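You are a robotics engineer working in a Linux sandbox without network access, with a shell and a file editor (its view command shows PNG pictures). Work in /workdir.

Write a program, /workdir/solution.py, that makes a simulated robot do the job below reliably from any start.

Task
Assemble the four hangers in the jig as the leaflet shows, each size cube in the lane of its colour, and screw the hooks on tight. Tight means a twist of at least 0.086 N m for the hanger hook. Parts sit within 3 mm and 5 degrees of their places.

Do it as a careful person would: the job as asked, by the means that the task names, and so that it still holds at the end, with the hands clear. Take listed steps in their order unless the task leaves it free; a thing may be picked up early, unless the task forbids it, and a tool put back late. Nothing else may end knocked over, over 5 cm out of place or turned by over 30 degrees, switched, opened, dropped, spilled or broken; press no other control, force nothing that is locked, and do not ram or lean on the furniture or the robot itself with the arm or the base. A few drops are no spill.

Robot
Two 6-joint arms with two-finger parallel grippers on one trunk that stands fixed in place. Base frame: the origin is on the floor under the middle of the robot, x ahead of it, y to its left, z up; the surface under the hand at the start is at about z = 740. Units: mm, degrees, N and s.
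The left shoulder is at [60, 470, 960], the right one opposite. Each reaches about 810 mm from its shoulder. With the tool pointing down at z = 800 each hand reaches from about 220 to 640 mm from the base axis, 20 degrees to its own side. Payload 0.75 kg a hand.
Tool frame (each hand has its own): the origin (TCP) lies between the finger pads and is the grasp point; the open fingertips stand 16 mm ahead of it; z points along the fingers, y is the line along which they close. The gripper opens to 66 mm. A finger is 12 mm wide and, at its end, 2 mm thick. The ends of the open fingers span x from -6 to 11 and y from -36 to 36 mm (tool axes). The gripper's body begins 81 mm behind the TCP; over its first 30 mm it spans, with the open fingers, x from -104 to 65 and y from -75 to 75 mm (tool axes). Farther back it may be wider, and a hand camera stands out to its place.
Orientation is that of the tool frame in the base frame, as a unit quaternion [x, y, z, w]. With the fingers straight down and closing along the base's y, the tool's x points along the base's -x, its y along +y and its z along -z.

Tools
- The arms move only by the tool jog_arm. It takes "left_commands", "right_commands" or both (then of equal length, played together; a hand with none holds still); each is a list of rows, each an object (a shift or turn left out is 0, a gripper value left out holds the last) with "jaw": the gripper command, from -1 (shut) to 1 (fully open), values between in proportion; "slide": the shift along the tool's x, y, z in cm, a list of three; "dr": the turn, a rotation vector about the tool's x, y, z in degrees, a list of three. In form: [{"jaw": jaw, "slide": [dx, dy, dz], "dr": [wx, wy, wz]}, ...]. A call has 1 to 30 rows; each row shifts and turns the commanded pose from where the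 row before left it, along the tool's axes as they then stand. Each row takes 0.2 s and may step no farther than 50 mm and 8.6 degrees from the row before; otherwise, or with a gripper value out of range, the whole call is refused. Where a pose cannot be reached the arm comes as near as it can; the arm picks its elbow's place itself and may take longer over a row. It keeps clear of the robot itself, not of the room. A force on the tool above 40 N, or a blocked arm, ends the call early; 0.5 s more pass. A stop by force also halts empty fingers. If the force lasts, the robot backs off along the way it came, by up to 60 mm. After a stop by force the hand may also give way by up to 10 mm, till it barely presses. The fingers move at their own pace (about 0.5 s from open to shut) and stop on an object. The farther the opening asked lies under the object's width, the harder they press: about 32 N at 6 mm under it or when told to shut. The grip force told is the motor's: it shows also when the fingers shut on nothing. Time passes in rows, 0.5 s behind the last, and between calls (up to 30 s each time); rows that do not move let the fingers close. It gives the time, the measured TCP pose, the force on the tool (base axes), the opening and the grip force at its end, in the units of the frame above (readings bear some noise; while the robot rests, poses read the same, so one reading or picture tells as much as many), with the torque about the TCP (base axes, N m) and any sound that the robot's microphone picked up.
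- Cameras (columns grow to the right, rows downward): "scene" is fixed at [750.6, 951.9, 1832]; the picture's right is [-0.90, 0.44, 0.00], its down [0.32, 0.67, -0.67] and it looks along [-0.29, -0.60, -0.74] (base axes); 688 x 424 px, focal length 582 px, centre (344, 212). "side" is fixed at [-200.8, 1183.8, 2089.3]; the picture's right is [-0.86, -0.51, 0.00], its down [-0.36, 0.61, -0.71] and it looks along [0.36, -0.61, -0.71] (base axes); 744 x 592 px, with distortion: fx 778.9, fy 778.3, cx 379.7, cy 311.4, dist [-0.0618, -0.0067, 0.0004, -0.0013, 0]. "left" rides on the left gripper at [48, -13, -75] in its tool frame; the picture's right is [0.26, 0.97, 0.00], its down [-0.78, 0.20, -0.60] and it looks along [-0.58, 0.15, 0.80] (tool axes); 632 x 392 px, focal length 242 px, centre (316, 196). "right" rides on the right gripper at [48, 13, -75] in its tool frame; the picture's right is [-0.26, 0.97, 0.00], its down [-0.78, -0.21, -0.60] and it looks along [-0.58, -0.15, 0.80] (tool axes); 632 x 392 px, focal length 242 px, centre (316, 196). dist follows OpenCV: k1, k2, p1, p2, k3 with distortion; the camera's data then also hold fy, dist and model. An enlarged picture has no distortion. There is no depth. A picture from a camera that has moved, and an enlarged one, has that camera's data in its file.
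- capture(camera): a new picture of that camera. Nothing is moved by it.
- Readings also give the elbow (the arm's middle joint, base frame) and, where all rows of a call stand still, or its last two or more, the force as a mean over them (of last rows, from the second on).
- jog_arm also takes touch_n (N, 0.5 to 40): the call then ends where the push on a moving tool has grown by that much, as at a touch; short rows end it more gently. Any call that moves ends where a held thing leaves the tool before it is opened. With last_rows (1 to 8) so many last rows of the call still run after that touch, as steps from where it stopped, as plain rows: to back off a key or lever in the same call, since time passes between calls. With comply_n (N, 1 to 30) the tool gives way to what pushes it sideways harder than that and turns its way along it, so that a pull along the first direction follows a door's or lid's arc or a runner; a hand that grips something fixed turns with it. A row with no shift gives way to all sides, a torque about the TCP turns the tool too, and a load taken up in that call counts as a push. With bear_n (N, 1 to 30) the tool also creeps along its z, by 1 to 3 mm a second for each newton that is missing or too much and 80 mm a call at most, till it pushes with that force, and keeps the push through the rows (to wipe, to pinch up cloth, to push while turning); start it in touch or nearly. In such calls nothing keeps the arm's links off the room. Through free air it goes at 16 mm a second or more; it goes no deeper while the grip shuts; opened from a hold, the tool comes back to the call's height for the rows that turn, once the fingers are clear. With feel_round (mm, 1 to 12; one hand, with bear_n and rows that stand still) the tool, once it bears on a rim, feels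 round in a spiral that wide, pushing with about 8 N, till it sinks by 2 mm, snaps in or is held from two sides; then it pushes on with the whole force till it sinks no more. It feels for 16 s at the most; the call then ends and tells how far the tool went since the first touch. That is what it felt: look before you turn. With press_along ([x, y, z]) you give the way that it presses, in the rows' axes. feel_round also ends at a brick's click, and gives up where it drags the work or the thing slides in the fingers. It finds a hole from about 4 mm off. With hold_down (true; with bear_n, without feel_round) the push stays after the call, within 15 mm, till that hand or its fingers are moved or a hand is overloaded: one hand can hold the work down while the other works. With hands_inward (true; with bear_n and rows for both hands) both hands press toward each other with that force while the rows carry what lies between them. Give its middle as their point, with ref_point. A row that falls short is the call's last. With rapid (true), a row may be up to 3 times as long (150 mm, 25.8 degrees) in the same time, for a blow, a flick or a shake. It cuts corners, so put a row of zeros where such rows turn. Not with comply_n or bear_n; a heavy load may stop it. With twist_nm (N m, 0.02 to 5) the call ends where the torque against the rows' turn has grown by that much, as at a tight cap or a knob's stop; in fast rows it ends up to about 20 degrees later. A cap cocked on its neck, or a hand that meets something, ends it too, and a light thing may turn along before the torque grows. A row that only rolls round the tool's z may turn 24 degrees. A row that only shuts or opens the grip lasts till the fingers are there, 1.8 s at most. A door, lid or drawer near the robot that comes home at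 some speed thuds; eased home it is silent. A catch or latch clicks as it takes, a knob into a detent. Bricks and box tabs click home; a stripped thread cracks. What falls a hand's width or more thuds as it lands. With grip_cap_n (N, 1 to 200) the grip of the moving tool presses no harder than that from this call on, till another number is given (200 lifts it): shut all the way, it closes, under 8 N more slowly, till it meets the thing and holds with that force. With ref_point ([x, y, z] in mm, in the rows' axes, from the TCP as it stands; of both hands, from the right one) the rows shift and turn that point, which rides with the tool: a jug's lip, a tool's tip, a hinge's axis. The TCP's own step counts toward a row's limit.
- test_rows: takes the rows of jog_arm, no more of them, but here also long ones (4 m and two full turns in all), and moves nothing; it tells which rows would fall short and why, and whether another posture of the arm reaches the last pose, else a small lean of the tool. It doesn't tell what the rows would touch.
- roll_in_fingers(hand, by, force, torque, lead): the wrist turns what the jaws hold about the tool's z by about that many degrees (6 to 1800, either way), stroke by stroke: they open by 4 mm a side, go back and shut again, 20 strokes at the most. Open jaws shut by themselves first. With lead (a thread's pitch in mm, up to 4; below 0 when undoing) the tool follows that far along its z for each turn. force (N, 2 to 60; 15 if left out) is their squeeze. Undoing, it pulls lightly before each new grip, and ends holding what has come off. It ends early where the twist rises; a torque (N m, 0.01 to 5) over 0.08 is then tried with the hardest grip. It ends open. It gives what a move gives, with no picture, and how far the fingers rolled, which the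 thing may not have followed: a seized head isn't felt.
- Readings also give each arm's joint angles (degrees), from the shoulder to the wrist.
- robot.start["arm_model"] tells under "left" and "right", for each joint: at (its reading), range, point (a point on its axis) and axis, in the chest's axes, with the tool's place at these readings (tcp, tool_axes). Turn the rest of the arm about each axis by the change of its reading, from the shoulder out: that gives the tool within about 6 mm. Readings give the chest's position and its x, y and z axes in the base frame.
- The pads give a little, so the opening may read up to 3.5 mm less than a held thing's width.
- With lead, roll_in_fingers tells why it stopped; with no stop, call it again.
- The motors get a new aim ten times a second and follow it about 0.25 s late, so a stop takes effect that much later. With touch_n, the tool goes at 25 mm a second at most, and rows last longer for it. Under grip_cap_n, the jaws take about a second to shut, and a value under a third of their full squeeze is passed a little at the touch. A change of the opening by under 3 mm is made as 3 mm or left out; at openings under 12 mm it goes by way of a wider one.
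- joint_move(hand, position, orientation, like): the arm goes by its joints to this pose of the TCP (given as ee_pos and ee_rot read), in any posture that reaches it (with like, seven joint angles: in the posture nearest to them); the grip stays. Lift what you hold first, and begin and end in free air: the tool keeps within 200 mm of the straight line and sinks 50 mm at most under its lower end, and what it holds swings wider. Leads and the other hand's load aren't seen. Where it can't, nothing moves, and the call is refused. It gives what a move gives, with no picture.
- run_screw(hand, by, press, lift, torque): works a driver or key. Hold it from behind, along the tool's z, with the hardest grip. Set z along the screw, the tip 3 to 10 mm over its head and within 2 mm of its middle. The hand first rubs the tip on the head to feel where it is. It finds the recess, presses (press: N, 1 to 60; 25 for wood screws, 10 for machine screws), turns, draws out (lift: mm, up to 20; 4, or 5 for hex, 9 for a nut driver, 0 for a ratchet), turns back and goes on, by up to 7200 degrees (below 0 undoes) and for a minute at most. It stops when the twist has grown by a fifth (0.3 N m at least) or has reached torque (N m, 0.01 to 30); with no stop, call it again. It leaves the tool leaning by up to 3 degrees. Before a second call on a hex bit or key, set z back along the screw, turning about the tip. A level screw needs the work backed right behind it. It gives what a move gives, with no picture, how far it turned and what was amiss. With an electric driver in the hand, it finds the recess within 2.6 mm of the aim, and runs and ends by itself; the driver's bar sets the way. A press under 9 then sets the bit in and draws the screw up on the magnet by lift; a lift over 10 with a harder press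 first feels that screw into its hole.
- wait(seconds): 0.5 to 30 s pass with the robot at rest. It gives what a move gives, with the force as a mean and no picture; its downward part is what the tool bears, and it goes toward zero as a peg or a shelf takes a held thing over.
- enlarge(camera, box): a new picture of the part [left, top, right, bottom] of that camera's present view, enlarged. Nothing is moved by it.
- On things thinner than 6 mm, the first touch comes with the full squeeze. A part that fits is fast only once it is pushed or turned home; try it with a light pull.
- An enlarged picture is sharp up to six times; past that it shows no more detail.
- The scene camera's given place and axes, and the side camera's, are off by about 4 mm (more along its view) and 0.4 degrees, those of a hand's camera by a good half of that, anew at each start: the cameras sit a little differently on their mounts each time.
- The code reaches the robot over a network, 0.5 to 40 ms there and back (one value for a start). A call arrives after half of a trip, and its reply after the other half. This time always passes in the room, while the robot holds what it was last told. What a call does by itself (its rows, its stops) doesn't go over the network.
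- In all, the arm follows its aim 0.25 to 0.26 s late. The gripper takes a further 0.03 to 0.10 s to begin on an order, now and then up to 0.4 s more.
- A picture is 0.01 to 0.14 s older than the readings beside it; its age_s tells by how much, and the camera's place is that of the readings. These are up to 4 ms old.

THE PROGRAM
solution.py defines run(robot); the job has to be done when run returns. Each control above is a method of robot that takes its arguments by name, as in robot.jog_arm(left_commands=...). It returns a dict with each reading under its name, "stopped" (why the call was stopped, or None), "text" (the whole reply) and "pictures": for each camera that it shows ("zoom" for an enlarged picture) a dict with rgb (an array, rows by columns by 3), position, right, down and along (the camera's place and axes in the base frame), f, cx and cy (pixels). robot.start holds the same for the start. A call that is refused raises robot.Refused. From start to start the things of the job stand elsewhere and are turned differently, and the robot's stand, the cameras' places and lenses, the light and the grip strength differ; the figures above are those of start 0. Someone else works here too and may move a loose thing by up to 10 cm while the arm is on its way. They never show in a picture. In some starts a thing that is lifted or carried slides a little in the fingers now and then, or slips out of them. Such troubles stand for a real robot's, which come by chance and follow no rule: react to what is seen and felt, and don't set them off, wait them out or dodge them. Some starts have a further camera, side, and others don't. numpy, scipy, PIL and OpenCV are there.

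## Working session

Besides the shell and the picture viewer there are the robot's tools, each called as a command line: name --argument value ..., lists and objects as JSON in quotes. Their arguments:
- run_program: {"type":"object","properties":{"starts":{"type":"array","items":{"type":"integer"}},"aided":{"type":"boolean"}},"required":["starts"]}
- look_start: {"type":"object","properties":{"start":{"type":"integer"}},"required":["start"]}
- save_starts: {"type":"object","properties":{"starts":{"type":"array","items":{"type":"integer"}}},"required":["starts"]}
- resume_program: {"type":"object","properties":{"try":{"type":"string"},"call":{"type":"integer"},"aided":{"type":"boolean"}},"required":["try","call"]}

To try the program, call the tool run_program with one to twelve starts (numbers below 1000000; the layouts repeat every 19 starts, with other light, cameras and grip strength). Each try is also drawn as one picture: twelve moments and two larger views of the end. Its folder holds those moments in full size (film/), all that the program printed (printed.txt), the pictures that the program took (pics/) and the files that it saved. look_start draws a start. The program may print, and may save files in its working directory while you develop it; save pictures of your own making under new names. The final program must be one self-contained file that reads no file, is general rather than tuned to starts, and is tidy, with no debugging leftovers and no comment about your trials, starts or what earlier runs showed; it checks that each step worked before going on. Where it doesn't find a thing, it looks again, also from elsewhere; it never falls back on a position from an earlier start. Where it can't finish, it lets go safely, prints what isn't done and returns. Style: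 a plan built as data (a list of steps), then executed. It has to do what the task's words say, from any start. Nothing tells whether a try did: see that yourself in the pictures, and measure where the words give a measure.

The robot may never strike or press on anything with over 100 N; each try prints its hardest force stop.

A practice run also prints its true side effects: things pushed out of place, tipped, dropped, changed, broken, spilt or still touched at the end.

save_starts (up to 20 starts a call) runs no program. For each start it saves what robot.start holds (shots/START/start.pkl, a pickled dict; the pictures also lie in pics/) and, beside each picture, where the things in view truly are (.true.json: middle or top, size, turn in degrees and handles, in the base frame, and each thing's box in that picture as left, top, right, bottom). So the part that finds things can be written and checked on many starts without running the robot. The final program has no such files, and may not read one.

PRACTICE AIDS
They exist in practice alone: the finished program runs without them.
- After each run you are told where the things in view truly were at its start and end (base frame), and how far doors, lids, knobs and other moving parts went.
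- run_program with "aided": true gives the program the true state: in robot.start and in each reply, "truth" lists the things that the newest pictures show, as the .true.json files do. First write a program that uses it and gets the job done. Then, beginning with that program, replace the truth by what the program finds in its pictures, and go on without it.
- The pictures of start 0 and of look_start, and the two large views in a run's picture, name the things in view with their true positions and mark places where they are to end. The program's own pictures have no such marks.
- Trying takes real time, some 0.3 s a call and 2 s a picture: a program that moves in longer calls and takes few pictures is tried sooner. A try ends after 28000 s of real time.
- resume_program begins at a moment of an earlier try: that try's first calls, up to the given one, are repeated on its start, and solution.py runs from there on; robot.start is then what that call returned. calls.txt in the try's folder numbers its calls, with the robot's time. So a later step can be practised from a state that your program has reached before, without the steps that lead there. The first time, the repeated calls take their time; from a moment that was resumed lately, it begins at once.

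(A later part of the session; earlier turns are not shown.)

```bash
cd /workdir; cat src/65_eyes.py
```

```text
# ---------------------------------------------------------------- looking

PADS = TIP - 5 * UP         # where a part lies between the fingers, in the tool frame
CLOSE_UPS = {'bar': ((0, 0, 70), 70), 'yoke': ((0, 0, 52), 55), 'cube': ((0, 0, 0), 40), 'hook': ((0, 0, 14), 48)}


def among(point, places):
    return np.linalg.norm(places - point, axis=1).min() < 15


def neighbours(part):
    """The poses of the parts that would stand next to this one in its rack."""
    step = np.array([0, 68, 0] if part.kind == 'hook' else [55, 0, 0])
    return [part.pose @ pose(p=side * step) for side in (-1, 1)]


def squared(grip, hold, up):
    """A frame between the pads, with its z against the way that the part would slide; and the hold, set square to the pads."""
    if grip.stem:
        up = unit(hold[:3, 2] * (1, 0, 1))
        turn = swing(hold[:3, 2], up)
    else:
        turn = swing(hold[:3, :3] @ grip.pose[:3, 1], np.array([0.0, 1.0, 0.0]))
    return pose(rot_y(math.atan2(up[0], up[2])), PADS), pose(turn, PADS - turn @ PADS) @ hold


def solid(part):
    """The pieces of a part that show whichever way up it is."""
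    return part.pieces[:1] if part.kind == 'cube' else part.pieces


def look_alikes(kind, T):
    """The pose, and those that are easily mistaken for it."""
    return [T @ A for A in spins(2 if kind == 'hook' else 1)]


def shown(fit, part):
    """Whether enough of the outline is found for the part to be there."""
    return fit.share > {'bar': 0.48, 'yoke': 0.39, 'cube': 0.36, 'hook': 0.46}[part.kind] and fit.agreeing > 15


def refit(part, starts, stands, spread):
    """The best fit of the part to some views, each with its screens, from any of the starts; and the pose that it gives.

    The spread is in level axes through the part's origin."""
    found = []
    for T in starts:
        level = flat_pose(T[:3, 3], 0)
        fit = track([Sight(view, level, screens) for view, screens in stands], [piece.moved(inv(level) @ T) for piece in solid(part)], spread)
        found.append((fit, nudged(level, fit.nudge) @ inv(level) @ T))
    return max(found, key=lambda pair: pair[0].agreeing - 0.4 * pair[0].sought)


class Eyes:
    """Finds and measures things with the cameras on the hands."""

    def __init__(self, cell):
        self.cell = cell

    def screens(self, arm, *but):
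        """What may hide a thing from the arm's camera."""
        return self.cell.around(arm, self.cell.unknown, *but) + ([] if arm.load in but else arm.carried())

    def pictures(self, arm, kind, T):
        point, span = CLOSE_UPS[kind]
        return [look(arm, apply(T, point), span)] + ([] if kind == 'cube' else [look(arm)])

    def tour(self, arm, options, marks, count, but=None, axis=np.zeros(3)):
        """Visits some of the postures: each time the one that shows the most marks, or shows them from a new side.

        With an axis, only the sides round that axis count."""
        frame, fingers = View(arm.whole_view, arm.lens), Obstacles([arm.fingers(np.eye(4))])
        room, sights, rays = Obstacles(self.screens(arm, *[but] * bool(but))), [], []
        for T in map(arm.tool, options):
            local, eye = apply(inv(T), marks), apply(T, frame.eye)
            sights.append((frame.shows(frame.project(local), 15) & ~fingers.hide(frame.eye, local) & ~room.hide(eye, marks))
                         * ramp(np.linalg.norm(marks - eye, axis=1), 520, 300))
            rays.append(unit((marks - eye) @ (np.eye(3) - np.outer(axis, axis))))
        worth = np.array(sights)
        while count and worth.sum() > 0:
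            best = int(np.argmax(worth.sum(1) / (5 + np.linalg.norm(options - arm.q, axis=1))))
            worth[best] = 0
            try:
                path = self.cell.route(arm, options[best])
            except Trouble:
                continue
            log('   tour', len(options), round(sights[best].mean(), 2), apply(arm.tool(options[best]), frame.eye))
            worth *= 1 - sights[best] * (1 - 0.55 * ramp(np.linalg.norm(rays - rays[best], axis=2), 0.2, 0.9))
            count -= 1
            arm.travel(path)
            yield

    def scout(self, arm, low, high, count):
        """Pictures of a patch of the table."""
        cell = self.cell
        cell.make_room(arm)
        arm.jaws(66)
        options = cell.free_views(arm, [q for target in cell.ground(area(low + 40, high, 90)) for q in viewpoints(
            arm, target, (0,), (0, 18, 36), (-40, 0, 40), (290,))])
        for _ in self.tour(arm, options, cell.ground(area(low, high, 30)) + 12 * UP, count):
            yield look(arm)

    def vacant(self, points):
        """Which of the points are clear of all that is known."""
        return self.cell.scenery(self.cell.unknown).distances(points) > 3

    def spot(self, arm, views, kind, colour, places):
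        """The parts of that kind that the views show and that are not known yet."""
        if kind == 'cube':
            yield from self.spot_cubes(arm, views[-1], colour, places)
            return
        (line, _), _, _, height = SKELETONS[kind]
        guesses = [T for thing in self.cell.things if thing.kind == kind for T in neighbours(thing)]
        guesses += islice(scan(views, kind, places[self.vacant(places + height * UP)]), 8)
        while guesses:
            T = guesses.pop(0)
            if among(T[:3, 3], places) and self.vacant(apply(T, line[abs(line[:, 1]) < 85])).all():
                part = Thing(kind, T)
                fit, part.pose = refit(part, look_alikes(kind, T), [(view, self.screens(arm)) for view in views],
                                       (3, 4, 1, 0.3, 0.3, 8 if kind == 'hook' else 2.5))
                if fit.share > 0.5:
                    log('   spot', kind, T[:3, 3], round(fit.share, 2), fit.sought)
                if fit.share > 0.57 and fit.agreeing > 30:
                    guesses[:0] = neighbours(part)
                    yield part

    def spot_cubes(self, arm, view, colour, places):
        tried = []
        for middle, size in blobs(view, colour, TRAY_Z + 8):
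            for _ in range(2):
                middle = view.hit(view.project(middle), self.cell.ground(middle[None])[0, 2] + 8)
            if (150 < size < 900 and all(np.linalg.norm(middle - other) > 10 for other in tried) and len(tried) < 4
                    and among(middle, places) and self.vacant(middle[None] + 9 * UP)[0]):
                tried.append(middle)
                T = measure_cube(look(arm, middle, 45), colour, middle, self.screens(arm))
                log('   spot cube', colour, middle, size, T is not None and T[:3, 2])
                if T is not None:
                    yield Thing('cube', T, colour)

    def search(self, arm, wanted, low, high, count):
        """Looks over a patch of the table for parts, given by kind and colour. Those found leave the list and are given."""
        low, high = np.array(low, float), np.array(high, float)
        places, views, found = self.cell.ground(area(low, high, 3)), [], []
        for view in self.scout(arm, low, high, count) if wanted else ():
            views.append(view)
            for kind, colour in dict.fromkeys(wanted):
                for part in islice(self.spot(arm, views[-4:], kind, colour, places), wanted.count((kind, colour))):
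                    wanted.remove((kind, colour))
                    found.append(part)
                    self.cell.things.append(part)
            if not wanted:
                break
        return found

    def survey(self):
        """Finds the parts: the bars and cubes with the left arm, the yokes and hooks with the right one."""
        cell, side = self.cell, self.cell.jig.place[1]
        cell.things = [thing for thing in cell.things if thing.kind in ('fixture', 'jig')]
        bars = self.search(cell.left, [('bar', '')] * 4, (300, side + 130), (690, side + 470), 6)
        if len(bars) < 4:
            raise Trouble('not all bars are to be seen')
        middle = np.mean([bar.place for bar in bars], axis=0) * (1, 1, 0)
        cell.bench = Thing('bench', flat_pose(middle, np.median([wrap(yaw_of(bar.pose), math.pi) for bar in bars])))
        cell.things.append(cell.bench)
        wanted = [('cube', colour) for colour in COLOURS]
        self.search(cell.left, wanted, (210, side + 130), (740, 560), 8)
        others = [('yoke', '')] * 4
        yokes = self.search(cell.right, others, *apply(cell.bench.pose, [(-110, -735, 0), (110, -480, 0)])[:, :2], 8)
        if len(yokes) == 4:
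            way = middle - np.mean([yoke.place for yoke in yokes], axis=0)
            cell.bench.pose = flat_pose(middle, math.atan2(-way[0], way[1]))
        others += [('hook', '')] * 4
        self.search(cell.right, others, *apply(cell.bench.pose, [(-210, -745, 0), (-110, -470, 0)])[:, :2], 8)
        if cell.unknown in cell.things:
            cell.things.remove(cell.unknown)
        log('bench', middle, yaw_of(cell.bench.pose) / RAD, 'missing', wanted + others)

    def examine(self, part):
        """Looks closely at what may be a part that lies anyhow, and corrects its pose. Tells whether it is that part."""
        cell, points = self.cell, apply(part.pose, np.concatenate(list(cores(part.kind, part.colour).values())))
        middle, span = points.mean(0), 1.1 * np.linalg.norm(np.ptp(points, axis=0)) + 28
        options = {arm: list(viewpoints(arm, middle, (-50, -25, 0, 25, 50), (0, 20, 40), (-50, 0, 50), (190, 250))) for arm in cell.arms}
        arm = max(cell.arms, key=lambda arm: len(options[arm]))
        cell.make_room(arm)
        arm.jaws(66)
        clear = [q for q in cell.free_views(arm, options[arm]) if Obstacles([part]).clearance(arm.bulk(q)) > 35]
        stands = [(look(arm, middle, span), self.screens(arm)) for _ in self.tour(arm, clear, points, 3)]
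        if len(stands) < 2:
            return False
        starts = look_alikes(part.kind, part.pose)
        if part.kind == 'cube':
            starts += [flat_pose(part.place, yaw) for yaw in degrees(0, 60, 30)]
        for doubt in (3, 1):
            turn = doubt * {'cube': 3, 'hook': 2}.get(part.kind, 1.3)
            fit, part.pose = refit(part, starts, stands, (doubt, doubt, doubt, turn, turn, turn))
            starts = [part.pose]
        log('   examine', part.kind, part.place, part.pose[:3, 2], round(fit.share, 2), fit.sought)
        if part.kind == 'cube':
            part.pose = way_up([view for view, _ in stands], part.pose, part.colour)
            log('     faces', [round(face_score(view, part.pose, part.colour), 2) for view, _ in stands], part.pose[:3, 2])
        return fit.share > (0.47 if part.kind == 'hook' else 0.55) and fit.agreeing > 40

    def find_stray(self, views, kind, colour, low, high):
        """Looks for an unknown part of that kind in the views of a patch of the table. Tells whether it has been found."""
        cell, rated = self.cell, []
        known = cell.backdrop()
        for T in islice(stray_poses(views, known, kind, colour, np.r_[low - 60, TABLE_Z], np.r_[high + 60, 900]), 5):
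            part, turn = Thing(kind, T, colour, astray=True), 3 if kind in ('bar', 'yoke') else 6
            fit, part.pose = refit(part, [T], [(view, known) for view in views], (3, 3, 3, turn, turn, turn))
            log('   stray', kind, part.place, round(fit.share, 2), fit.sought)
            rated += [(fit.agreeing - 0.4 * fit.sought, part)] * (fit.share > 0.4)
        for _, part in sorted(rated, key=lambda pair: -pair[0])[:3]:
            if self.examine(part):
                cell.things.append(part)
                return True
        return False

    def gone(self, views):
        """Forgets the loose parts that the views should show but do not, and gives their kinds and colours."""
        missed = []
        for part in self.cell.loose():
            screens = [thing for thing in self.cell.backdrop() if thing is not part]
            fit, _ = refit(part, [part.pose], [(view, screens) for view in views], (1.5, 1.5, 1, 1, 1, 1))
            if fit.sought > 80:
                log('   still there', part.kind, round(fit.share, 2), fit.sought)
            if fit.sought > 80 and fit.share < 0.42:
                self.cell.things.remove(part)
                missed.append((part.kind, part.colour))
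        return missed

    def seek(self, kind, colour, near):
        """Looks for a part round the place where it was last, then in the jig, then all over. Tells whether it is found."""
        cell, views, wanted = self.cell, [], [(kind, colour)]
        arms = sorted(cell.arms, key=lambda arm: np.linalg.norm(arm.shoulder - near))
        patches = [(arms[0], near[:2] - 130, near[:2] + 130, 6), (arms[0], near[:2] - 220, near[:2] + 220, 7)]
        patches += [(arm, cell.jig.place[:2] - 140, cell.jig.place[:2] + 140, 5) for arm in arms]
        patches += [(arm, *np.sort([(215, a), (740, b)] * np.array([1, np.sign(arm.shoulder[1])]), axis=0), 6)
                    for arm in arms for a, b in ((-60, 260), (240, 595))]
        for arm, low, high, count in patches:
            low, high = np.clip([low, high], (215, -600), (760, 600))
            fresh = list(self.scout(arm, low, high, count))
            wanted += self.gone(fresh) if fresh and not views else []
            views += fresh
            wanted = [sort for sort in wanted if not (fresh and self.find_stray(views[-10:], *sort, low, high))]
            if (kind, colour) not in wanted:
                return True
        log('   NOT FOUND', kind, colour)
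        return False

    def lose(self, part):
        """Forgets a part that is not where it was, and looks for it."""
        self.cell.things.remove(part)
        self.seek(part.kind, part.colour, part.place)

    def measure(self, arm, part, spread, *but):
        """Corrects the pose of a part that lies still, from where the arm is. Tells whether the part is there."""
        views, screens = self.pictures(arm, part.kind, part.pose), self.screens(arm, part, *but)
        fit, T = refit(part, look_alikes(part.kind, part.pose), [(view, screens) for view in views], spread)
        log('   measure', part.kind, fit.nudge[:3], fit.nudge[3:] / RAD, round(fit.share, 2), fit.sought, 'FLIP' * bool(gap(T, part.pose)[1] > 2))
        if not shown(fit, part):
            return False
        part.pose = way_up(views, T, part.colour) if part.kind == 'cube' else T
        return True

    def measure_hook(self, arm, hook):
        """Corrects the pose of a hook on its stud, however it is turned. Tells whether the hook is there."""
        stands = [(view, self.screens(arm, hook)) for view in self.pictures(arm, 'hook', hook.pose)]
        T = refit(fixture(hook.pose, *hook.pieces[:2]), [hook.pose], stands, (2.5, 2.5, 1, 0.3, 0.3, 0.1))[1]
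        fit, T = refit(hook, [T @ A for A in spins(18)], stands, (0.7, 0.7, 0.7, 1, 1, 8))
        log('   hook seen', T[:3, 3] - hook.place, round(wrap(yaw_of(T) - yaw_of(hook.pose)) / RAD), round(fit.share, 2), fit.sought)
        if fit.share > 0.55:
            hook.pose = flat_pose(T[:3, 3], yaw_of(T))
        return fit.share > 0.55

    def stays(self, arm, part, hanger):
        """Whether a part is still where it has just been fitted. A yoke's outline merges with that of its bar."""
        under = [hanger['bar']] if part.kind == 'yoke' else []
        whole = fixture(part.pose, *solid(part), *[piece.moved(inv(part.pose) @ bar.pose) for bar in under for piece in bar.pieces])
        stands = [(view, self.screens(arm, part, *under)) for view in self.pictures(arm, part.kind, part.pose)]
        fit, T = refit(whole, [part.pose], stands, (2.1, 2.1, 1.5, 1.5, 1.5, 2))
        log('   stays', part.kind, fit.nudge[:3], fit.nudge[3:] / RAD, round(fit.share, 2), fit.sought)
        return shown(fit, part) and gap(T, part.pose)[0] < 6

    def skew(self, arm, cube):
        """By how much a fitted cube is turned from square, as seen from above past its hook."""
        options = self.cell.free_views(arm, viewpoints(arm, cube.place, (-40, 0, 40), (10, 22, 34), (-50, 0, 50), (190, 240)))
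        starts, angles = [cube.pose @ pose(rot_z(angle)) for angle in degrees(-36, 36, 12)], []
        for _ in self.tour(arm, options, apply(cube.pose, ring(11, 8, 8)), 4, cube):
            fit, T = refit(cube, starts, [(look(arm, cube.place, 40), self.screens(arm, cube))], (2, 2, 1, 0.5, 0.5, 5))
            angles += [wrap(yaw_of(T) - yaw_of(self.cell.jig.pose), math.pi / 2)] * (fit.share > 0.5 and fit.agreeing > 30)
            log('   skew', round(wrap(yaw_of(T) - yaw_of(self.cell.jig.pose), math.pi / 2) / RAD, 1), round(fit.share, 2), fit.sought)
            if len(angles) == 2 and np.ptp(angles) < 1.5 * RAD:
                break
        if not angles:
            raise Trouble('the cube is not to be seen under its hook')
        return np.median(angles)

    def check_hold(self, arm):
        """Measures how the part lies in the fingers: as it was taken, or slid down by more or less."""
        part, grip = arm.load, arm.grip
        views, screens = self.pictures(arm, part.kind, arm.tcp @ arm.hold), self.screens(arm, part)

        def trial(hold, drop, across, down, turn):
            frame, hold = squared(grip, hold, arm.tcp[2, :3])
            local = raised(inv(frame) @ hold, -drop)
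            spread = np.array([across, 0.45, down, 0.5, turn, 4 if grip.stem else 0.5]) + (not grip.fine) * np.array([1, 0.5, 1, 3, 2, 4])
            fit = track([Sight(view, arm.tcp @ frame, screens) for view in views], [piece.moved(local) for piece in part.pieces], spread)
            return fit, nudged(frame, fit.nudge) @ local

        still = trial(arm.grasp, 0, 0.7, 0.7, 0.7)
        slides = [trial(arm.grasp, *guess) for guess in ((4, 1, 3, 3), (11, 1.5, 3.5, 5), (19, 2, 3.5, 7))]
        if gap(arm.grasp, arm.hold)[0] > 3:
            slides.append(trial(arm.hold, 0, 1.5, 2, 3))
        slid = max(slides, key=lambda pair: pair[0].score)
        fit, hold = slid if slid[0].score > still[0].score + 0.08 else still
        log('   hold', part.kind, (inv(arm.grasp) @ hold)[:3, 3], rotvec((inv(arm.grasp) @ hold)[:3, :3]) / RAD, round(still[0].share, 2), round(slid[0].share, 2), fit.sought, arm.opening, 'SLID' * (fit is slid[0]))
        if fit.share > 0.42:
            arm.hold = hold

    def sight_jig(self, arm, view, T):
        """Where the view shows the jig, if that is near T; else None."""
        jig, mounted = self.cell.jig, self.cell.mounted()
        for kinds, spread in (((Sight,), (5, 5, 3, 0.2, 0.2, 1.5)), ((Sight, LabelSight), (1.5, 1.5, 1.5, 0.2, 0.2, 0.5))):
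            screens = self.screens(arm, jig, *mounted) + [fixture(T, *jig.pieces[1:])]
            screens += [Thing(part.kind, T @ inv(jig.pose) @ part.pose) for part in mounted]
            fit = track([kind(view, T, screens) for kind in kinds], PATCHES, spread)
            T = nudged(T, fit.nudge)
        log('   jig seen', (inv(jig.pose) @ T)[:3, 3], rotvec((inv(jig.pose) @ T)[:3, :3]) / RAD, round(fit.share, 2), fit.sought)
        return T if fit.share > 0.6 and fit.agreeing > 40 else None

    def watch(self, arm):
        """Has the idle hand's camera tell how the held bar stands to the jig, and corrects the hold by that."""
        cell, jig, part = self.cell, self.cell.jig, arm.load
        idle, T = cell.other(arm), arm.tcp @ arm.hold
        ends = apply(T, [(0, y, 8) for y in (-122, 122)])
        marks = np.r_[np.tile(ends, (4, 1)), apply(T, [(0, 0, 20), (0, 0, 40)]),
                      apply(jig.pose, [(x + 15, y, 2) for x in LANES.values() for y in (-60, 35, 85)])]
        idle.jaws(66)
        options = cell.free_views(idle, viewpoints(idle, (T[:3, 3] + jig.place) / 2, range(-60, 76, 15), (30, 42, 54),
                                                   (-50, -20, 20, 50), (230, 280, 330)), 45)
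        stands = []
        for _ in self.tour(idle, options, marks, 4, part, T[:3, 1]):
            whole = look(idle)
            seen = self.sight_jig(idle, whole, jig.pose)
            if seen is not None:
                screens = self.screens(idle, part)
                middle = fixture(T, box((-15, 15), (-100, 100), (-8, 20)))
                stands.append((seen, [(whole, screens)] + [(look(idle, end, 80), screens + [middle])
                                                           for end in ends if whole.shows(whole.project(end), 10)]))
            if len(stands) == 2:
                break
        else:
            raise Trouble('the jig is not to be seen')
        cell.move_jig(between(stands[0][0], stands[1][0], 0.5))
        sights = [Sight(view, seen @ inv(jig.pose) @ T, screens) for seen, views in stands for view, screens in views]
        for spread in ((3, 3, 3, 1.5, 1.5, 1.5), (7, 7, 8, 3, 7, 3)):
            fit = track(sights, part.pieces, spread, 96)
            log('   watch', fit.nudge[:3], fit.nudge[3:] / RAD, round(fit.share, 2), fit.sought)
            if fit.share > 0.5:
                arm.hold = nudged(arm.hold, fit.nudge)
                return
        raise Trouble('the bar is not to be seen over the jig')

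    def measure_stud(self, arm, hanger):
        """How the stud's tip is displaced from where it is thought to be, seen past the held part from two sides."""
        bar, cube = hanger['bar'], hanger.get('cube')
        tip, above, frame = raised(bar.pose, STUD_TOP), arm.tcp, View(arm.whole_view, arm.lens)
        carried, room = Obstacles([arm.fingers(np.eye(4)), Thing(arm.load.kind, arm.hold)]), self.cell.obstacles(arm)
        marks = apply(tip, np.r_[ring(5, 1, 8), ring(5, -8, 8)])
        stands = [T for step in product(range(-48, 49, 8), range(-48, 49, 8), (2, 18)) for T in [shifted(above, step)]
                  if frame.shows(frame.project(local := apply(inv(T), marks)), 20).all() and not carried.hide(frame.eye, local).any()
                  and arm.joints(T) is not None and room.clearance(arm.points(T), 6) >= 6]
        if not stands:
            raise Trouble('the stud is hidden')
        rays = unit(tip[:3, 3] - np.array([apply(T, frame.eye) for T in stands]))
        ways = np.array([gap(T, above)[0] for T in stands])
        merits = np.minimum(abs(np.cross(rays[:, None], rays)[..., 2]), 0.24) - 0.002 * (ways[:, None] + ways)
        views = []
        for index in divmod(int(merits.argmax()), len(stands)):
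            arm.glide(stands[index], step=14, rest=2)
            views.append((look(arm, tip[:3, 3] - 9 * UP, 36), self.screens(arm, bar, cube)))
        log('   pair', len(stands), round(merits.max(), 2), ways[list(divmod(int(merits.argmax()), len(stands)))])
        start, doubts = tip, (2, 5)
        if cube:
            fit = track([Sight(view, cube.pose, screens) for view, screens in views], cube.pieces[:1], (3, 3, 1.5, 0.3, 0.3, 4))
            log('   cube under', fit.nudge[:3], fit.nudge[3:] / RAD, round(fit.share, 2), fit.sought)
            if fit.share > 0.4:
                start, doubts = shifted(tip, cube.pose[:3, :3] @ fit.nudge[:3]), (0.6, 2)
        stud = [rod((0, 0, -24), (0, 0, -10), 2.5), bar.pieces[-1].moved(pose(p=-STUD_TOP * UP))]
        sights = [Sight(view, start, screens + [cube] * bool(cube)) for view, screens in views]
        for doubt in doubts:
            fit = track(sights, stud, (doubt, doubt, 0.8, 1, 1, 0.01))
            log('   stud', fit.nudge[:3], fit.nudge[3:] / RAD, round(fit.share, 2), fit.sought, len(sights))
            if fit.share > 0.4:
                return nudged(start, fit.nudge)[:3, 3] - tip[:3, 3]
        raise Trouble('the stud is not to be seen')

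    def measure_jig(self):
        """Finds the jig anew, in case it has moved: two views have to agree."""
        cell, jig, found = self.cell, self.cell.jig, []
        for arm in sorted(cell.arms, key=lambda arm: np.linalg.norm(arm.shoulder - jig.place)):
            middle = apply(jig.pose, (0, 40, 0))[:2]
            for view in self.scout(arm, middle - 125, middle + 125, 5):
                T = self.sight_jig(arm, view, match_jig(view, jig.pose))
                for other in found if T is not None else ():
                    if gap(T, other)[0] < 6:
                        cell.move_jig(between(T, other, 0.5))
                        log('   jig', jig.place, yaw_of(jig.pose) / RAD)
                        return
                found += [T] * (T is not None)
        raise Trouble('the jig is not to be seen')
```

```bash
cd /workdir; cat src/70_hands.py src/80_job.py
```

```text
# ---------------------------------------------------------------- handling

FORK, PRISED = 5.0, 11.5        # the jaws' opening on a hook's wire; one at which the wire no longer lies along the pads
TIGHT = 0.27                    # the twist to which hooks are done up, with room for the friction in the reading


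class Hands:
    """Takes, sets down and screws on parts."""

    def __init__(self, cell, eyes):
        self.cell, self.eyes = cell, eyes
        self.turns = dict.fromkeys(COLOURS, 0.0)        # by which each lane's hook has been screwed on

    def come_to(self, arm, T, opening, hover):
        self.cell.make_room(arm)
        arm.jaws(opening)
        self.cell.travel(arm, arm.posture(backed(T, hover)))

    def withdraw(self, arm, distance, way=backed):
        """Draws the hand back, or up, that far, or as far as the arm reaches."""
        ends = [way(arm.tcp, share * distance) for share in (1, 0.85, 0.7, 0.4, 0)]
        arm.glide(next((T for T in ends if arm.joints(T, arm.range) is not None), arm.tcp), rest=1)

    def let_go(self, arm):
        part = arm.load
        with suppress(Trouble):
            arm.glide(arm.tcp)
        arm.jaws(arm.grip.opening)
        arm.load = None
        self.withdraw(arm, HANDLING[part.kind].hover)

    def give_up(self, arm):
        """Opens the hand where it is, and looks what has become of the part."""
        part = arm.load
        part.pose = arm.tcp @ arm.hold
        try:
            self.let_go(arm)
        finally:
            if not arm.load:
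                self.eyes.lose(part)

    def approach(self, leg, part):
        """Brings the open hand astride the part, if that still is where and how the leg expects it. Gives the pose aimed at."""
        arm, grip, giver = leg.arm, leg.grip, self.cell.other(leg.arm)
        part.pose = leg.start
        self.come_to(arm, part.pose @ grip.pose, grip.opening, HANDLING[part.kind].hover)
        for doubt in (3, 1.2):
            turn = doubt * (0.5 if part.kind in ('bar', 'yoke') else 1.5)
            height, lean = (doubt, turn) if giver.load else (1, turn / 2) if part.astray else (0.7, 0.2)
            if not self.eyes.measure(arm, part, (doubt, doubt, height, lean, lean, turn)):
                self.withdraw(arm, 30)
                if not giver.load:
                    self.eyes.lose(part)
                raise Trouble(f'the {part.kind} was not where it had been')
            if gap(part.pose, leg.start)[1] > 45 * RAD:
                self.withdraw(arm, 30)
                raise Trouble(f'the {part.kind} lies another way round')
            T = part.pose @ grip.pose
            if doubt > 2:
                arm.glide(backed(T, 14), learn=0.5, rest=1)
        arm.settle(T, 1.0, TIP)
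        return T

    def take(self, leg, part):
        """Takes the part: from the other hand, or from where it lies, and then it is lifted."""
        arm, grip, giver = leg.arm, leg.grip, self.cell.other(leg.arm)
        T = self.approach(leg, part)
        arm.jaws(0)
        found = arm.opening
        if found < 1.2 or abs(found - grip.width + 1) > (2.2 if grip.fine else 4.5):
            arm.jaws(grip.opening)
            self.withdraw(arm, HANDLING[part.kind].hover)
            if not giver.load:
                self.eyes.lose(part)
            raise Trouble(f'the jaws shut to {found:.0f} mm, not on the {part.kind}')
        arm.load, arm.grip, arm.source, arm.slipped = part, grip, None if giver.load else part.pose, False
        arm.grasp = arm.hold = shifted(inv(grip.pose), arm.tcp[:3, :3].T @ (T[:3, 3] - arm.tcp[:3, 3]) * (1, 0, 1))
        if giver.load:
            self.let_go(giver)
            self.cell.park(giver)
        else:
            arm.glide(raised(arm.tcp, leg.rise), rest=1)
        if self.check(arm) > HANDLING[part.kind].slide or grip.fine and arm.opening < grip.width - 3.2:
            raise Trouble(f'the {part.kind} has slid in the fingers')

    def check(self, arm):
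        """Makes sure of the held part. Tells how far it has slid in the fingers."""
        part = arm.load
        if arm.opening < (7 if part.kind in ('yoke', 'cube') else 1.2) or arm.slipped:
            self.give_up(arm)
            raise Trouble(f'the {part.kind} slipped out of the fingers')
        self.eyes.check_hold(arm)
        return math.dist(apply(inv(arm.grasp), PADS), apply(inv(arm.hold), PADS))

    def miss(self, arm, goal):
        """Where the held part's leading point is, from where it is at the goal."""
        lead = HANDLING[arm.load.kind].lead
        return apply(arm.tcp @ arm.hold, lead) - apply(goal, lead)

    def lower(self, arm, goal, height):
        """Aims the held part that far above the goal; tells how far above it the part has got."""
        arm.glide(raised(goal, height) @ inv(arm.hold), step=6)
        return self.miss(arm, goal)[2]

    def touch(self, arm, goal, spot, depth):
        """Brings the held part down at a spot, to that depth below its entry at most.

        Tells where it came down, and where it has slid to from there."""
        how, trial = HANDLING[arm.load.kind], shifted(goal, spot)
        arm.settle(raised(trial, how.entry + 3.5) @ inv(arm.hold), how.play, apply(arm.hold, how.lead))
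        aimed = self.miss(arm, goal)
        self.lower(arm, trial, how.entry - depth)
        reached = self.miss(arm, goal) - how.entry * UP
        log('   peck', spot[:2], aimed[:2], reached, arm.force)
        return np.r_[aimed[:2], reached[2]], reached

    def thread(self, arm, goal):
        """Feels the held part onto a stud, by light touches at the likeliest spots. Gives the goal as felt, or None.

        A hook drops by little, so the height of the stud's tip is felt first, with a touch on either side of its middle."""
        how, hook = HANDLING[arm.load.kind], arm.load.kind == 'hook'
        ahead = unit((goal[:3, 3] - (arm.tcp @ arm.lens)[:3, 3]) * (1, 1, 0))
        spots = area((-4, -4), (4.1, 4.1), 0.25)
        prior = (1 + (spots @ ahead / 1.5) ** 2 + (spots @ np.cross(UP, ahead) / 1.1) ** 2) ** -1.5

        def fitting(offsets):
            return np.exp(-(np.linalg.norm(offsets[..., :2], axis=-1) / (1.3 * how.play)) ** 4)

        def touch(spot, depth):
            if touches:
                arm.glide(raised(arm.tcp, max(rim, touches[-1][2]) + 4.5 - touches[-1][2]))
            touches.extend(self.touch(arm, goal, spot, depth))
            return max(rim, touches[-1][2])

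        touches, rim, chances = [], -2.5 if hook else -1.2, fitting(spots[:, None] - spots)
        for side in (-1, 1) if hook else ():
            rim = touch(4 * side * self.cell.jig.pose[:3, 1], 3)
        for _ in range(6):
            odds = prior * np.prod([0.4 + fitting(spots - old) if old[2] < rim - 1.9 else 1 - 0.75 * fitting(spots - old)
                                    for old in touches], axis=0)
            rim = touch(spots[np.argmax(chances @ odds)], 4.7 - rim)
            if touches[-1][2] < rim - 1.9:
                return shifted(goal, touches[-1] * (1, 1, 0) + hook * (rim + THREAD) * UP)
        return None

    def sink(self, arm, goal, floor=-7):
        """Lowers the held part step by step, till it rests on something. Tells how far above the goal it has got."""
        height, stalls, free = self.miss(arm, goal)[2], 0, max(arm.force[2], 0)
        while stalls < 3 and height > floor:
            before, target = height, max(height - 9, min(height - 4, max(floor - 1.5, -3))) - 2 * stalls
            height = self.lower(arm, goal, target)
            if height < 12 or height > target + 3:
                log('   down', round(target, 1), self.miss(arm, goal), arm.force)
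            push = arm.force[2] - free
            if height < 1.5 and (height > target + 1.8 or push > 8) or height > target + 6 and push > 2.5:
                break
            stalls += before - height < 2
        return height

    def seated(self, arm, goal):
        """Lowers the held part, and tells whether it comes to rest at the goal."""
        height = self.sink(arm, goal)
        if height > 2.6:
            self.lower(arm, goal, height)
            self.check(arm)
            height = self.miss(arm, goal)[2]
            log('   SHORT', self.miss(arm, goal))
        return -(2.5 if arm.load.kind == 'hook' else 7) < height < 2.6

    def wiggle(self, arm, goal, top, depth, size):
        """Lowers the held part from that height above the goal, to and fro, so that its ends find their slots."""
        count = 10 * round(depth / 5)
        steps = zip(np.arange(1, count + 1) * math.pi / 5, np.linspace(top, top - depth, count))
        path = [goal @ pose(rot_z(size * RAD * math.sin(1.5 * t)), (0, 2 * size * math.sin(t), height)) for t, height in steps]
        arm.follow([arm.posture(T @ inv(arm.hold)) for T in path], rest=1)

    def work_in(self, arm, goal):
        """Works a yoke down its stud and into the slots. Tells whether it got to the goal.

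        An end that catches tilts the yoke, so later tries lean it either way."""
        rim = BLOCK_TOP - BAR_TOP
        self.sink(arm, goal, rim + 5)
        for pitch, size in ((0, 1), (1.5, 1.3), (-1.5, 1.3), (0, 2), (3, 1.5), (-3, 1.5)):
            leaning = goal @ pose(p=46 * UP) @ pose(rot_x(pitch * RAD)) @ pose(p=-46 * UP)
            top = max(self.miss(arm, goal)[2], rim + 3)
            if self.miss(arm, goal)[2] < rim:
                arm.glide(raised(leaning, top + 2) @ inv(arm.hold), step=6)
            self.wiggle(arm, leaning, top, 10, size)
            log('   wiggle', pitch, size, self.miss(arm, goal))
            if self.seated(arm, goal):
                return True
        return False

    def slot_in(self, arm, goal):
        """Lowers a bar into the jig's slots, while the other hand watches. Tells whether it got to the goal."""
        jig = self.cell.jig
        place = inv(jig.pose) @ goal

        def end_heights():
            return apply(inv(jig.pose @ place) @ arm.tcp @ arm.hold, [(0, -125, 0), (0, 125, 0)])[:, 2]

        for _ in range(3):
            self.check(arm)
            arm.glide(raised(arm.tcp, BLOCK_TOP + 12 - end_heights().min()), rest=2)
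            self.eyes.watch(arm)
            arm.settle(raised(jig.pose @ place, BLOCK_TOP + 6) @ inv(arm.hold), 0.8, arm.hold[:3, 3])
            self.wiggle(arm, jig.pose @ place, BLOCK_TOP + 5, 14, 1)
            self.eyes.watch(arm)
            near, far = end_heights()
            log('   half', near, far)
            if max(near, far) > BLOCK_TOP - 4.2:
                log('   STUCK')
                place = place @ pose(p=(0, 1.2 * np.sign(near - far), 0))
            elif self.seated(arm, jig.pose @ place):
                return True
        return False

    def mount(self, arm, goal, hanger):
        """Sets the held part down at the goal: a bar in its slots, anything else on the stud of the hanger."""
        part, how = arm.load, HANDLING[arm.load.kind]
        self.cell.travel(arm, arm.posture(raised(goal, how.entry + HEADROOM) @ inv(arm.hold)))
        for _ in range(3 if hanger else 1):
            if self.stud_on(arm, goal, hanger) if hanger else self.slot_in(arm, goal):
                part.pose = goal
                self.let_go(arm)
                return
            self.lift_clear(arm, goal)
        raise Trouble(f'the {part.kind} does not go into its place')

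    def stud_on(self, arm, goal, hanger):
        """Lowers the held part over the hanger's stud. Tells whether it got to the goal."""
        kind = arm.load.kind
        self.check(arm)
        goal = shifted(goal, self.eyes.measure_stud(arm, hanger))
        arm.glide(raised(goal, HANDLING[kind].entry + 8) @ inv(arm.hold), learn=0.5, rest=1)
        self.check(arm)
        goal = self.thread(arm, goal)
        return goal is not None and (self.work_in if kind == 'yoke' else self.seated)(arm, goal)

    def lift_clear(self, arm, goal):
        """Lifts the held part straight up, off the stud or out of the slots."""
        rise = HANDLING[arm.load.kind].entry + HEADROOM - self.miss(arm, goal)[2]
        self.withdraw(arm, max(rise, 0), raised)

    def set_down(self, arm, goal):
        """Sets the held part down at the goal, or on whatever stops it above there."""
        part = arm.load
        if np.linalg.norm(self.miss(arm, goal)[:2]) > 20 or gap(arm.tcp @ arm.hold, goal)[1] > 30 * RAD:
            self.cell.travel(arm, arm.posture(raised(goal, LIFT + HEADROOM) @ inv(arm.hold)))
            self.check(arm)
        arm.settle(raised(goal, np.clip(self.miss(arm, goal)[2], 5, 18)) @ inv(arm.hold))
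        if self.sink(arm, goal) > 2.6:
            self.check(arm)
            goal = arm.tcp @ arm.hold
        part.pose = goal
        self.let_go(arm)

    def hold_out(self, arm, goal):
        """Holds the part out for the other hand."""
        self.cell.travel(arm, arm.posture(goal @ arm.grip.pose))
        self.check(arm)
        arm.load.pose = arm.tcp @ arm.hold

    def put_back(self, arm):
        """Sets the held part down where it was taken from, or else on free ground; a hook never on its peg."""
        part, cell = arm.load, self.cell
        cell.make_room(arm)
        arm.play([{}])
        self.check(arm)
        part.pose = arm.tcp @ arm.hold
        back = arm.source is not None and (part.kind != 'hook' or part.astray)
        if back and np.linalg.norm(part.place[:2] - arm.source[:2, 3]) < 20:
            return self.set_down(arm, arm.source)
        if cell.scenery(part).clearance(apply(part.pose, part_points(part.kind)), 8) < 7:
            self.withdraw(arm, cell.way_out(part), raised)
        held, room = Grip(inv(arm.hold), arm.grip.width, arm.grip.opening), cell.scenery(part)
        for goals in ([arm.source] * back, [T @ A for T in resting_places(cell, part) for A in HANDLING[part.kind].alike]):
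            goal = grip_cost(arm, held, goals, LIFT + HEADROOM, HANDLING[part.kind].hover, room, part.pose)[1]
            if goal is not None:
                part.astray |= goal is not arm.source
                return self.set_down(arm, goal)
        raise Trouble(f'there is no place to put the {part.kind}')

    def put_down(self, arm):
        """Lowers the held part onto whatever lies under it, and leaves it there."""
        T = arm.tcp @ arm.hold
        with suppress(Trouble):
            self.sink(arm, raised(T, TABLE_Z - apply(T, part_points(arm.load.kind))[:, 2].min()))
        self.give_up(arm)

    def swing_jig(self, arm, pivot, angle):
        """Slides the jig round a pivot, holding it by the end that is nearer to the arm."""
        jig = self.cell.jig
        end = np.sign(apply(inv(jig.pose), arm.shoulder)[1])
        goal, room = turned_about(jig.pose, pivot, angle), self.cell.scenery(jig)

        def cost(G):
            return abs(G[0, 3]) / 100 + sum(reach_cost(arm, T @ G, backed(T @ G, 50)) + squeeze_cost(room, T @ G, 46, 50)
                                            for T in (jig.pose, goal))

        T = jig.pose @ min((astride((x, 119 * end, 16), hand_axes(heading, tilt), 4) for x in (-70, 0, 70)
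< truncated lines 304-330 >
...      Gives heading, tilt and roll; None if no hook is there."""
        cost, heading, tilt = fork_stance(arm, loop_top(hook), self.cell.scenery(hook))
        if cost == math.inf:
            raise Trouble('there is no room to turn the hook')

        def roll_at_wire():
            wire = hand_axes(heading, tilt).T @ hook.pose[:3, 0]
            return least + (math.atan2(wire[1], wire[0]) - least) % math.pi

        for _ in range(3):
            roll = roll_at_wire()
            self.come_to(arm, fork_pose(loop_top(hook), heading, tilt, roll), 40, 35)
            log('   fork', round(cost, 2), round(heading / RAD), round(tilt / RAD), round(roll / RAD))
            if not self.eyes.measure_hook(arm, hook):
                return None
            turn = wrap(roll_at_wire() - roll, math.pi)
            if abs(turn) < 12 * RAD:
                arm.poise(fork_pose(loop_top(hook), heading, tilt, roll + turn))
                return heading, tilt, roll + turn
        raise Trouble('the hook is not to be made out')

    def unfork(self, arm):
        arm.jaws(66)
        self.withdraw(arm, 35)

    def note_turn(self, arm, hook, lane, angle):
        """Takes note that the hook has been screwed on by an angle, up to where the fork stands."""
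        seat = raised(hook.pose, self.sunk(lane))
        self.turns[lane] += angle / (2 * math.pi)
        hook.pose = flat_pose(seat[:3, 3] - self.sunk(lane) * UP, math.atan2(-arm.tcp[0, 1], arm.tcp[1, 1]))

    def pull_tight(self, arm):
        """Turns on in small steps for as long as the twist keeps rising. Gives the greatest twist."""
        twists = []
        while len(twists) < 7 and not (twists and twists[-1] > TIGHT or len(twists) > 3 and twists[-1] < 0.1):
            arm.spin([7 * RAD, 0, 0])
            twists.append(arm.twist)
            log('     tighten', round(arm.q[5] / RAD), round(arm.twist, 2), arm.opening)
        return max(twists)

    def strokes(self, arm, hook, lane, heading, tilt, roll):
        """Turns the hook on, half a turn at a stroke, till it is tight or the fork loses it. Tells whether it is tight."""
        for stroke in range(16):
            arm.jaws(FORK)
            if arm.opening > PRISED:
                log('   CROSSWISE', arm.opening)
                break
            start = arm.q[5]
            free = self.roll(arm, math.pi / 2 - roll, twist_nm=0.12)
            if not free or stroke > 12:
                log('   stroke', stroke, free, round(arm.q[5] / RAD), round(arm.twist, 2), arm.opening, arm.force)
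            twist = 0 if free and arm.twist < 0.12 else self.pull_tight(arm)
            roll += (arm.q[5] - start) * arm.sense
            self.note_turn(arm, hook, lane, (arm.q[5] - start) * arm.sense)
            if twist > 0.17:
                log('   turns', round(self.turns[lane], 2), 'twist', round(twist, 2))
                return twist > TIGHT and arm.opening < PRISED
            arm.jaws(66)
            T = fork_pose(loop_top(hook), heading, tilt, roll)
            if math.dist(apply(arm.tcp, TIP), apply(T, TIP)) > 2.7:
                log('     drift', stroke, apply(arm.tcp, TIP) - apply(T, TIP))
                arm.poise(T)
            log('     at', stroke, apply(arm.tcp, TIP) - apply(T, TIP))
            if roll > math.pi / 2 - 0.2:
                self.roll(arm, -math.pi)
                roll -= math.pi
        return False

    def screw(self, arm, hook, lane):
        """Spins the hook down and pulls it tight, with the fingers as a fork on its loop. Tells whether the hook was there."""
        for _ in range(4):
            if not (stance := self.fork(arm, hook, -115 * RAD)):
                return False
            try:
                tight = self.strokes(arm, hook, lane, *stance)
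            finally:
                self.unfork(arm)
            if tight and self.sunk(lane) < 0.85 * THREAD:
                raise Trouble('the hook sticks before it is down')
            if tight:
                return True
            log('   AGAIN')
        raise Trouble('the hook does not get tight')

    def slacken(self, arm, hook, lane):
        """Undoes the hook by a quarter of a turn, which frees the cube under it."""
        if self.fork(arm, hook, -45 * RAD):
            try:
                arm.jaws(FORK)
                arm.spin([-10 * RAD] * 9)
                self.note_turn(arm, hook, lane, -90 * RAD)
            finally:
                self.unfork(arm)

    def square(self, cube, angle):
        """Turns a cube on its stud to that angle from its ideal pose, by a pinch from the side."""
        arm, T = side_pinch(self.cell.arms, cube.pose @ pose(rot_z(angle)), self.cell.scenery(cube))
        self.come_to(arm, T @ pose(p=-60 * UP), 27, 0)
        seen = Thing('cube', cube.pose, cube.colour)
        self.eyes.measure(arm, seen, (1.5, 1.5, 0.7, 0.3, 0.3, 6), cube)
        T = shifted(T, seen.place - cube.place)
        arm.glide(T @ pose(p=-16 * UP), learn=0.5, rest=1)
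        arm.settle(T, 0.8, TIP)
        arm.jaws(0)
        log('   pinch', arm.side, T[:3, 2], arm.opening)
        arm.jaws(27)
        arm.glide(T @ pose(p=-60 * UP), rest=1)


# ---------------------------------------------------------------- the job

class Job:
    """The things that the steps of the plan do."""

    HEIGHTS = {'bar': 0, 'yoke': BAR_TOP, 'cube': YOKE_TOP + 8, 'hook': CUBE_TOP}

    def __init__(self, robot):
        self.cell = Cell(robot)
        self.eyes = Eyes(self.cell)
        self.hands = Hands(self.cell, self.eyes)

    def place(self, kind, colour):
        return self.cell.jig.pose @ pose(p=(LANES[colour], 0, self.HEIGHTS[kind]))

    def goals(self, kind, colour):
        return [self.place(kind, colour) @ A for A in (spins(24) if kind == 'hook' else HANDLING[kind].alike)]

    def far_first(self, arm):
        return sorted(COLOURS, key=lambda colour: -np.linalg.norm(self.place('bar', colour)[:3, 3] - arm.shoulder))

    def loose(self, kind, colour):
        return [part for part in self.cell.loose() if part.kind == kind and part.colour in ('', colour)]

    def bring_jig_in_reach(self):
        """Turns the jig a little, if the right arm cannot work well in its far lane."""
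        arm, jig = self.cell.right, self.cell.jig
        pivot = apply(jig.pose, (0, -77 * np.sign(apply(inv(jig.pose), arm.shoulder)[1]), 0))
        turned = wrap(yaw_of(jig.pose) - self.cell.jig_yaw)
        costs = {angle: far_lane_cost(arm, turned_about(jig.pose, pivot, angle)) + abs(angle) / (12 * RAD) + 0.8 * (angle != 0)
                 for angle in np.array([0, -8, 8, -12, 12, -16, 16, -19, 19]) * RAD if not angle or abs(turned + angle) < 20 * RAD}
        angle = min(costs, key=costs.get)
        log('jig costs', np.array(list(costs.values())))
        if angle:
            self.hands.swing_jig(arm, pivot, angle)
            self.eyes.measure_jig()

    def stops(self, part, colour):
        """Places where the part can change grip on its way."""
        stops = [(T, 'ground') for T in resting_places(self.cell, part)] if part.kind in ('cube', 'hook') else [
            (T, 'air') for T in meeting_places()]
        if part.kind == 'bar':
            stops += [(self.place('bar', other), 'slot') for other in COLOURS if other != colour and not self.cell.hangers[other]]
        return stops

    def choose(self, kind, colour):
        """The part to bring next, and its first leg. One that is held or lies astray goes first, unless it is buried."""
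        cell, goals = self.cell, self.goals(kind, colour)
        parts = self.loose(kind, colour)
        for part in parts:
            part.pose = cell.rested(part)
        held = [part for part in parts if any(arm.load is part for arm in cell.arms)]
        free = [part for part in parts if not cell.buried(part)]
        for group in [held] if held else [[part for part in free if part.astray], free, parts]:
            legs = [(first_leg(cell, part, goals), part) for part in group]
            if not any(leg and leg.cost < 4 for leg, _ in legs):
                legs = [(first_leg(cell, part, goals, self.stops(part, colour)), part) for part in group]
            if any(leg for leg, _ in legs):
                return min((pair for pair in legs if pair[0]), key=lambda pair: pair[0].cost)
        for part in [part for part in parts if part.astray and not held][:1]:
            self.eyes.lose(part)
        raise Trouble(f'no grip takes the {kind} to its place')

    def seat(self, part, colour):
        """If the part sits in its place in that lane, its ideal pose there; else None."""
        goals = [raised(T, THREAD * (part.kind == 'hook')) for T in self.goals(part.kind, colour)]
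        goal = min(goals, key=lambda T: gap(T, part.pose)[1])
        distance, angle = gap(goal, part.pose)
        return goal if distance < 6 and angle < HANDLING[part.kind].skew * RAD else None

    def carry(self, leg, part, hanger):
        """Does one leg, and looks whether the part has stayed where it was left."""
        self.hands.take(leg, part)
        if leg.end == 'air':
            return self.hands.hold_out(leg.arm, leg.goal)
        if leg.end == 'ground':
            self.hands.set_down(leg.arm, leg.goal)
            there = self.eyes.measure(leg.arm, part, (1.5, 1.5, 1.5, 1.5, 1.5, 2 if leg.grip.fine else 8))
        else:
            self.hands.mount(leg.arm, leg.goal, hanger)
            part.pose = raised(part.pose, THREAD * (part.kind == 'hook'))
            there = self.eyes.stays(leg.arm, part, hanger)
        if not there:
            log('   NOT THERE')
            self.eyes.lose(part)

    def fit(self, kind, colour):
        """Brings a part of that kind to its place on the hanger in the lane of that colour."""
        cell, hanger = self.cell, self.cell.hangers[colour]
        for _ in range(7):
            for part in self.loose(kind, colour):
                if (seat := self.seat(part, colour)) is not None:
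                    part.pose, part.astray, hanger[kind] = seat, False, part
            if kind in hanger:
                return
            if not self.loose(kind, colour):
                if not self.eyes.seek(kind, colour, cell.jig.place):
                    raise Missing(f'no loose {kind} is to be seen')
                continue
            leg, part = self.choose(kind, colour)
            log(f'{kind} {colour}: {leg.arm.side} from {leg.start[:3, 3]} to {leg.goal[:3, 3]} {leg.end} tilt', round(math.acos(-(leg.start @ leg.grip.pose)[2, 2]) / RAD), round(math.acos(-(leg.goal @ leg.grip.pose)[2, 2]) / RAD), 'cost', round(leg.cost, 2), '' if leg.grip.fine else f'ROUGH {apply(leg.grip.pose, TIP)} {leg.grip.width}')
            self.carry(leg, part, hanger)
        raise Trouble(f'the {kind} does not stay in its place')

    def tighten(self, colour):
        """Screws the hook of that lane on tight, with the cube square under it. A hook that has come off is set on again."""
        arm, hanger, lead = self.cell.right, self.cell.hangers[colour], 0.0
        self.fit('hook', colour)
        for tries_left in reversed(range(4)):
            if not self.hands.screw(arm, hanger['hook'], colour):
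                self.eyes.lose(hanger.pop('hook'))
                raise Trouble('the hook was not on its stud')
            skew = self.eyes.skew(arm, hanger['cube'])
            if abs(skew) < (3 if tries_left > 1 else 4) * RAD:
                return
            if tries_left:
                lead = np.clip(lead / 2 - 0.4 * skew, -4 * RAD, 4 * RAD) if abs(skew) < 12 * RAD else 0.0
                self.hands.slacken(arm, hanger['hook'], colour)
                self.hands.square(hanger['cube'], lead)
        raise Trouble('the cube does not stay square')

    def free_hands(self):
        for arm, release in product(self.cell.arms, (self.hands.put_back, self.hands.put_back, self.hands.put_down)):
            if arm.load:
                try:
                    release(arm)
                except Trouble as trouble:
                    print(f'trouble: {trouble}')
                    log('TROUBLE freeing', trouble)

    def recover(self):
        """After trouble, sets down what is still held and makes sure of the jig."""
        self.free_hands()
        if self.cell.unknown not in self.cell.things:
            self.eyes.measure_jig()

    def park(self):
        self.free_hands()
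        for arm in sorted(self.cell.arms, key=lambda arm: abs(arm.tcp[1, 3])):
            self.cell.park(arm)


# ---------------------------------------------------------------- the plan

ATTEMPTS = 7


@dataclass
class Step:
    what: str
    act: Callable
    lane: str = ''      # the colour of the hanger that it works on; without one, all later steps depend on it


def preparation(job):
    return [Step('find the jig and calibrate the arms on it', job.cell.calibrate),
            Step('find the parts', job.eyes.survey),
            Step('bring the jig within reach', job.bring_jig_in_reach)]


def assembly(job):
    """The steps of the leaflet: all bars, all yokes, all size cubes, then the hooks. Each arm works towards itself."""
    steps = []
    for kind, arm in (('bar', job.cell.left), ('yoke', job.cell.right), ('cube', job.cell.left), ('hook', job.cell.right)):
        for colour in job.far_first(arm):
            steps.append(Step(f'fit the {kind} in the {colour} lane', partial(job.fit, kind, colour), colour))
            if kind == 'hook':
                steps.append(Step(f'screw the hook tight in the {colour} lane', partial(job.tighten, colour), colour))
    return steps


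def attempt(job, act, recover=True):
    """Tries something till it works, and tells whether it did."""
    for count in range(ATTEMPTS):
        try:
            if count and recover:
                job.recover()
            act()
            return True
        except (Trouble, job.cell.robot.Refused, ValueError) as trouble:
            print(f'trouble: {trouble}')
            log('TROUBLE', trouble); trouble_hook(job, trouble, count)
        except Missing as trouble:
            print(f'trouble: {trouble}')
            break
    return False


def execute(job, steps):
    """Does the steps in order, but for those that depend on one that failed. Gives the steps that are not done."""
    undone = []
    for step in steps:
        if any(failed.lane in ('', step.lane) for failed in undone):
            undone.append(step)
        elif not attempt(job, step.act):
            undone.append(step)
            attempt(job, job.free_hands, recover=False)
    return undone


def run(robot):
    job = Job(robot)
    undone = [step.what for step in execute(job, preparation(job))]
    undone += ['assemble the hangers'] if undone else [step.what for step in execute(job, assembly(job))]
    if not attempt(job, job.park, recover=False):
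        undone.append('clear the hands away')
    print('\n'.join(f'not done: {what}' for what in undone) or 'done: four hangers assembled, hooks tight')
```

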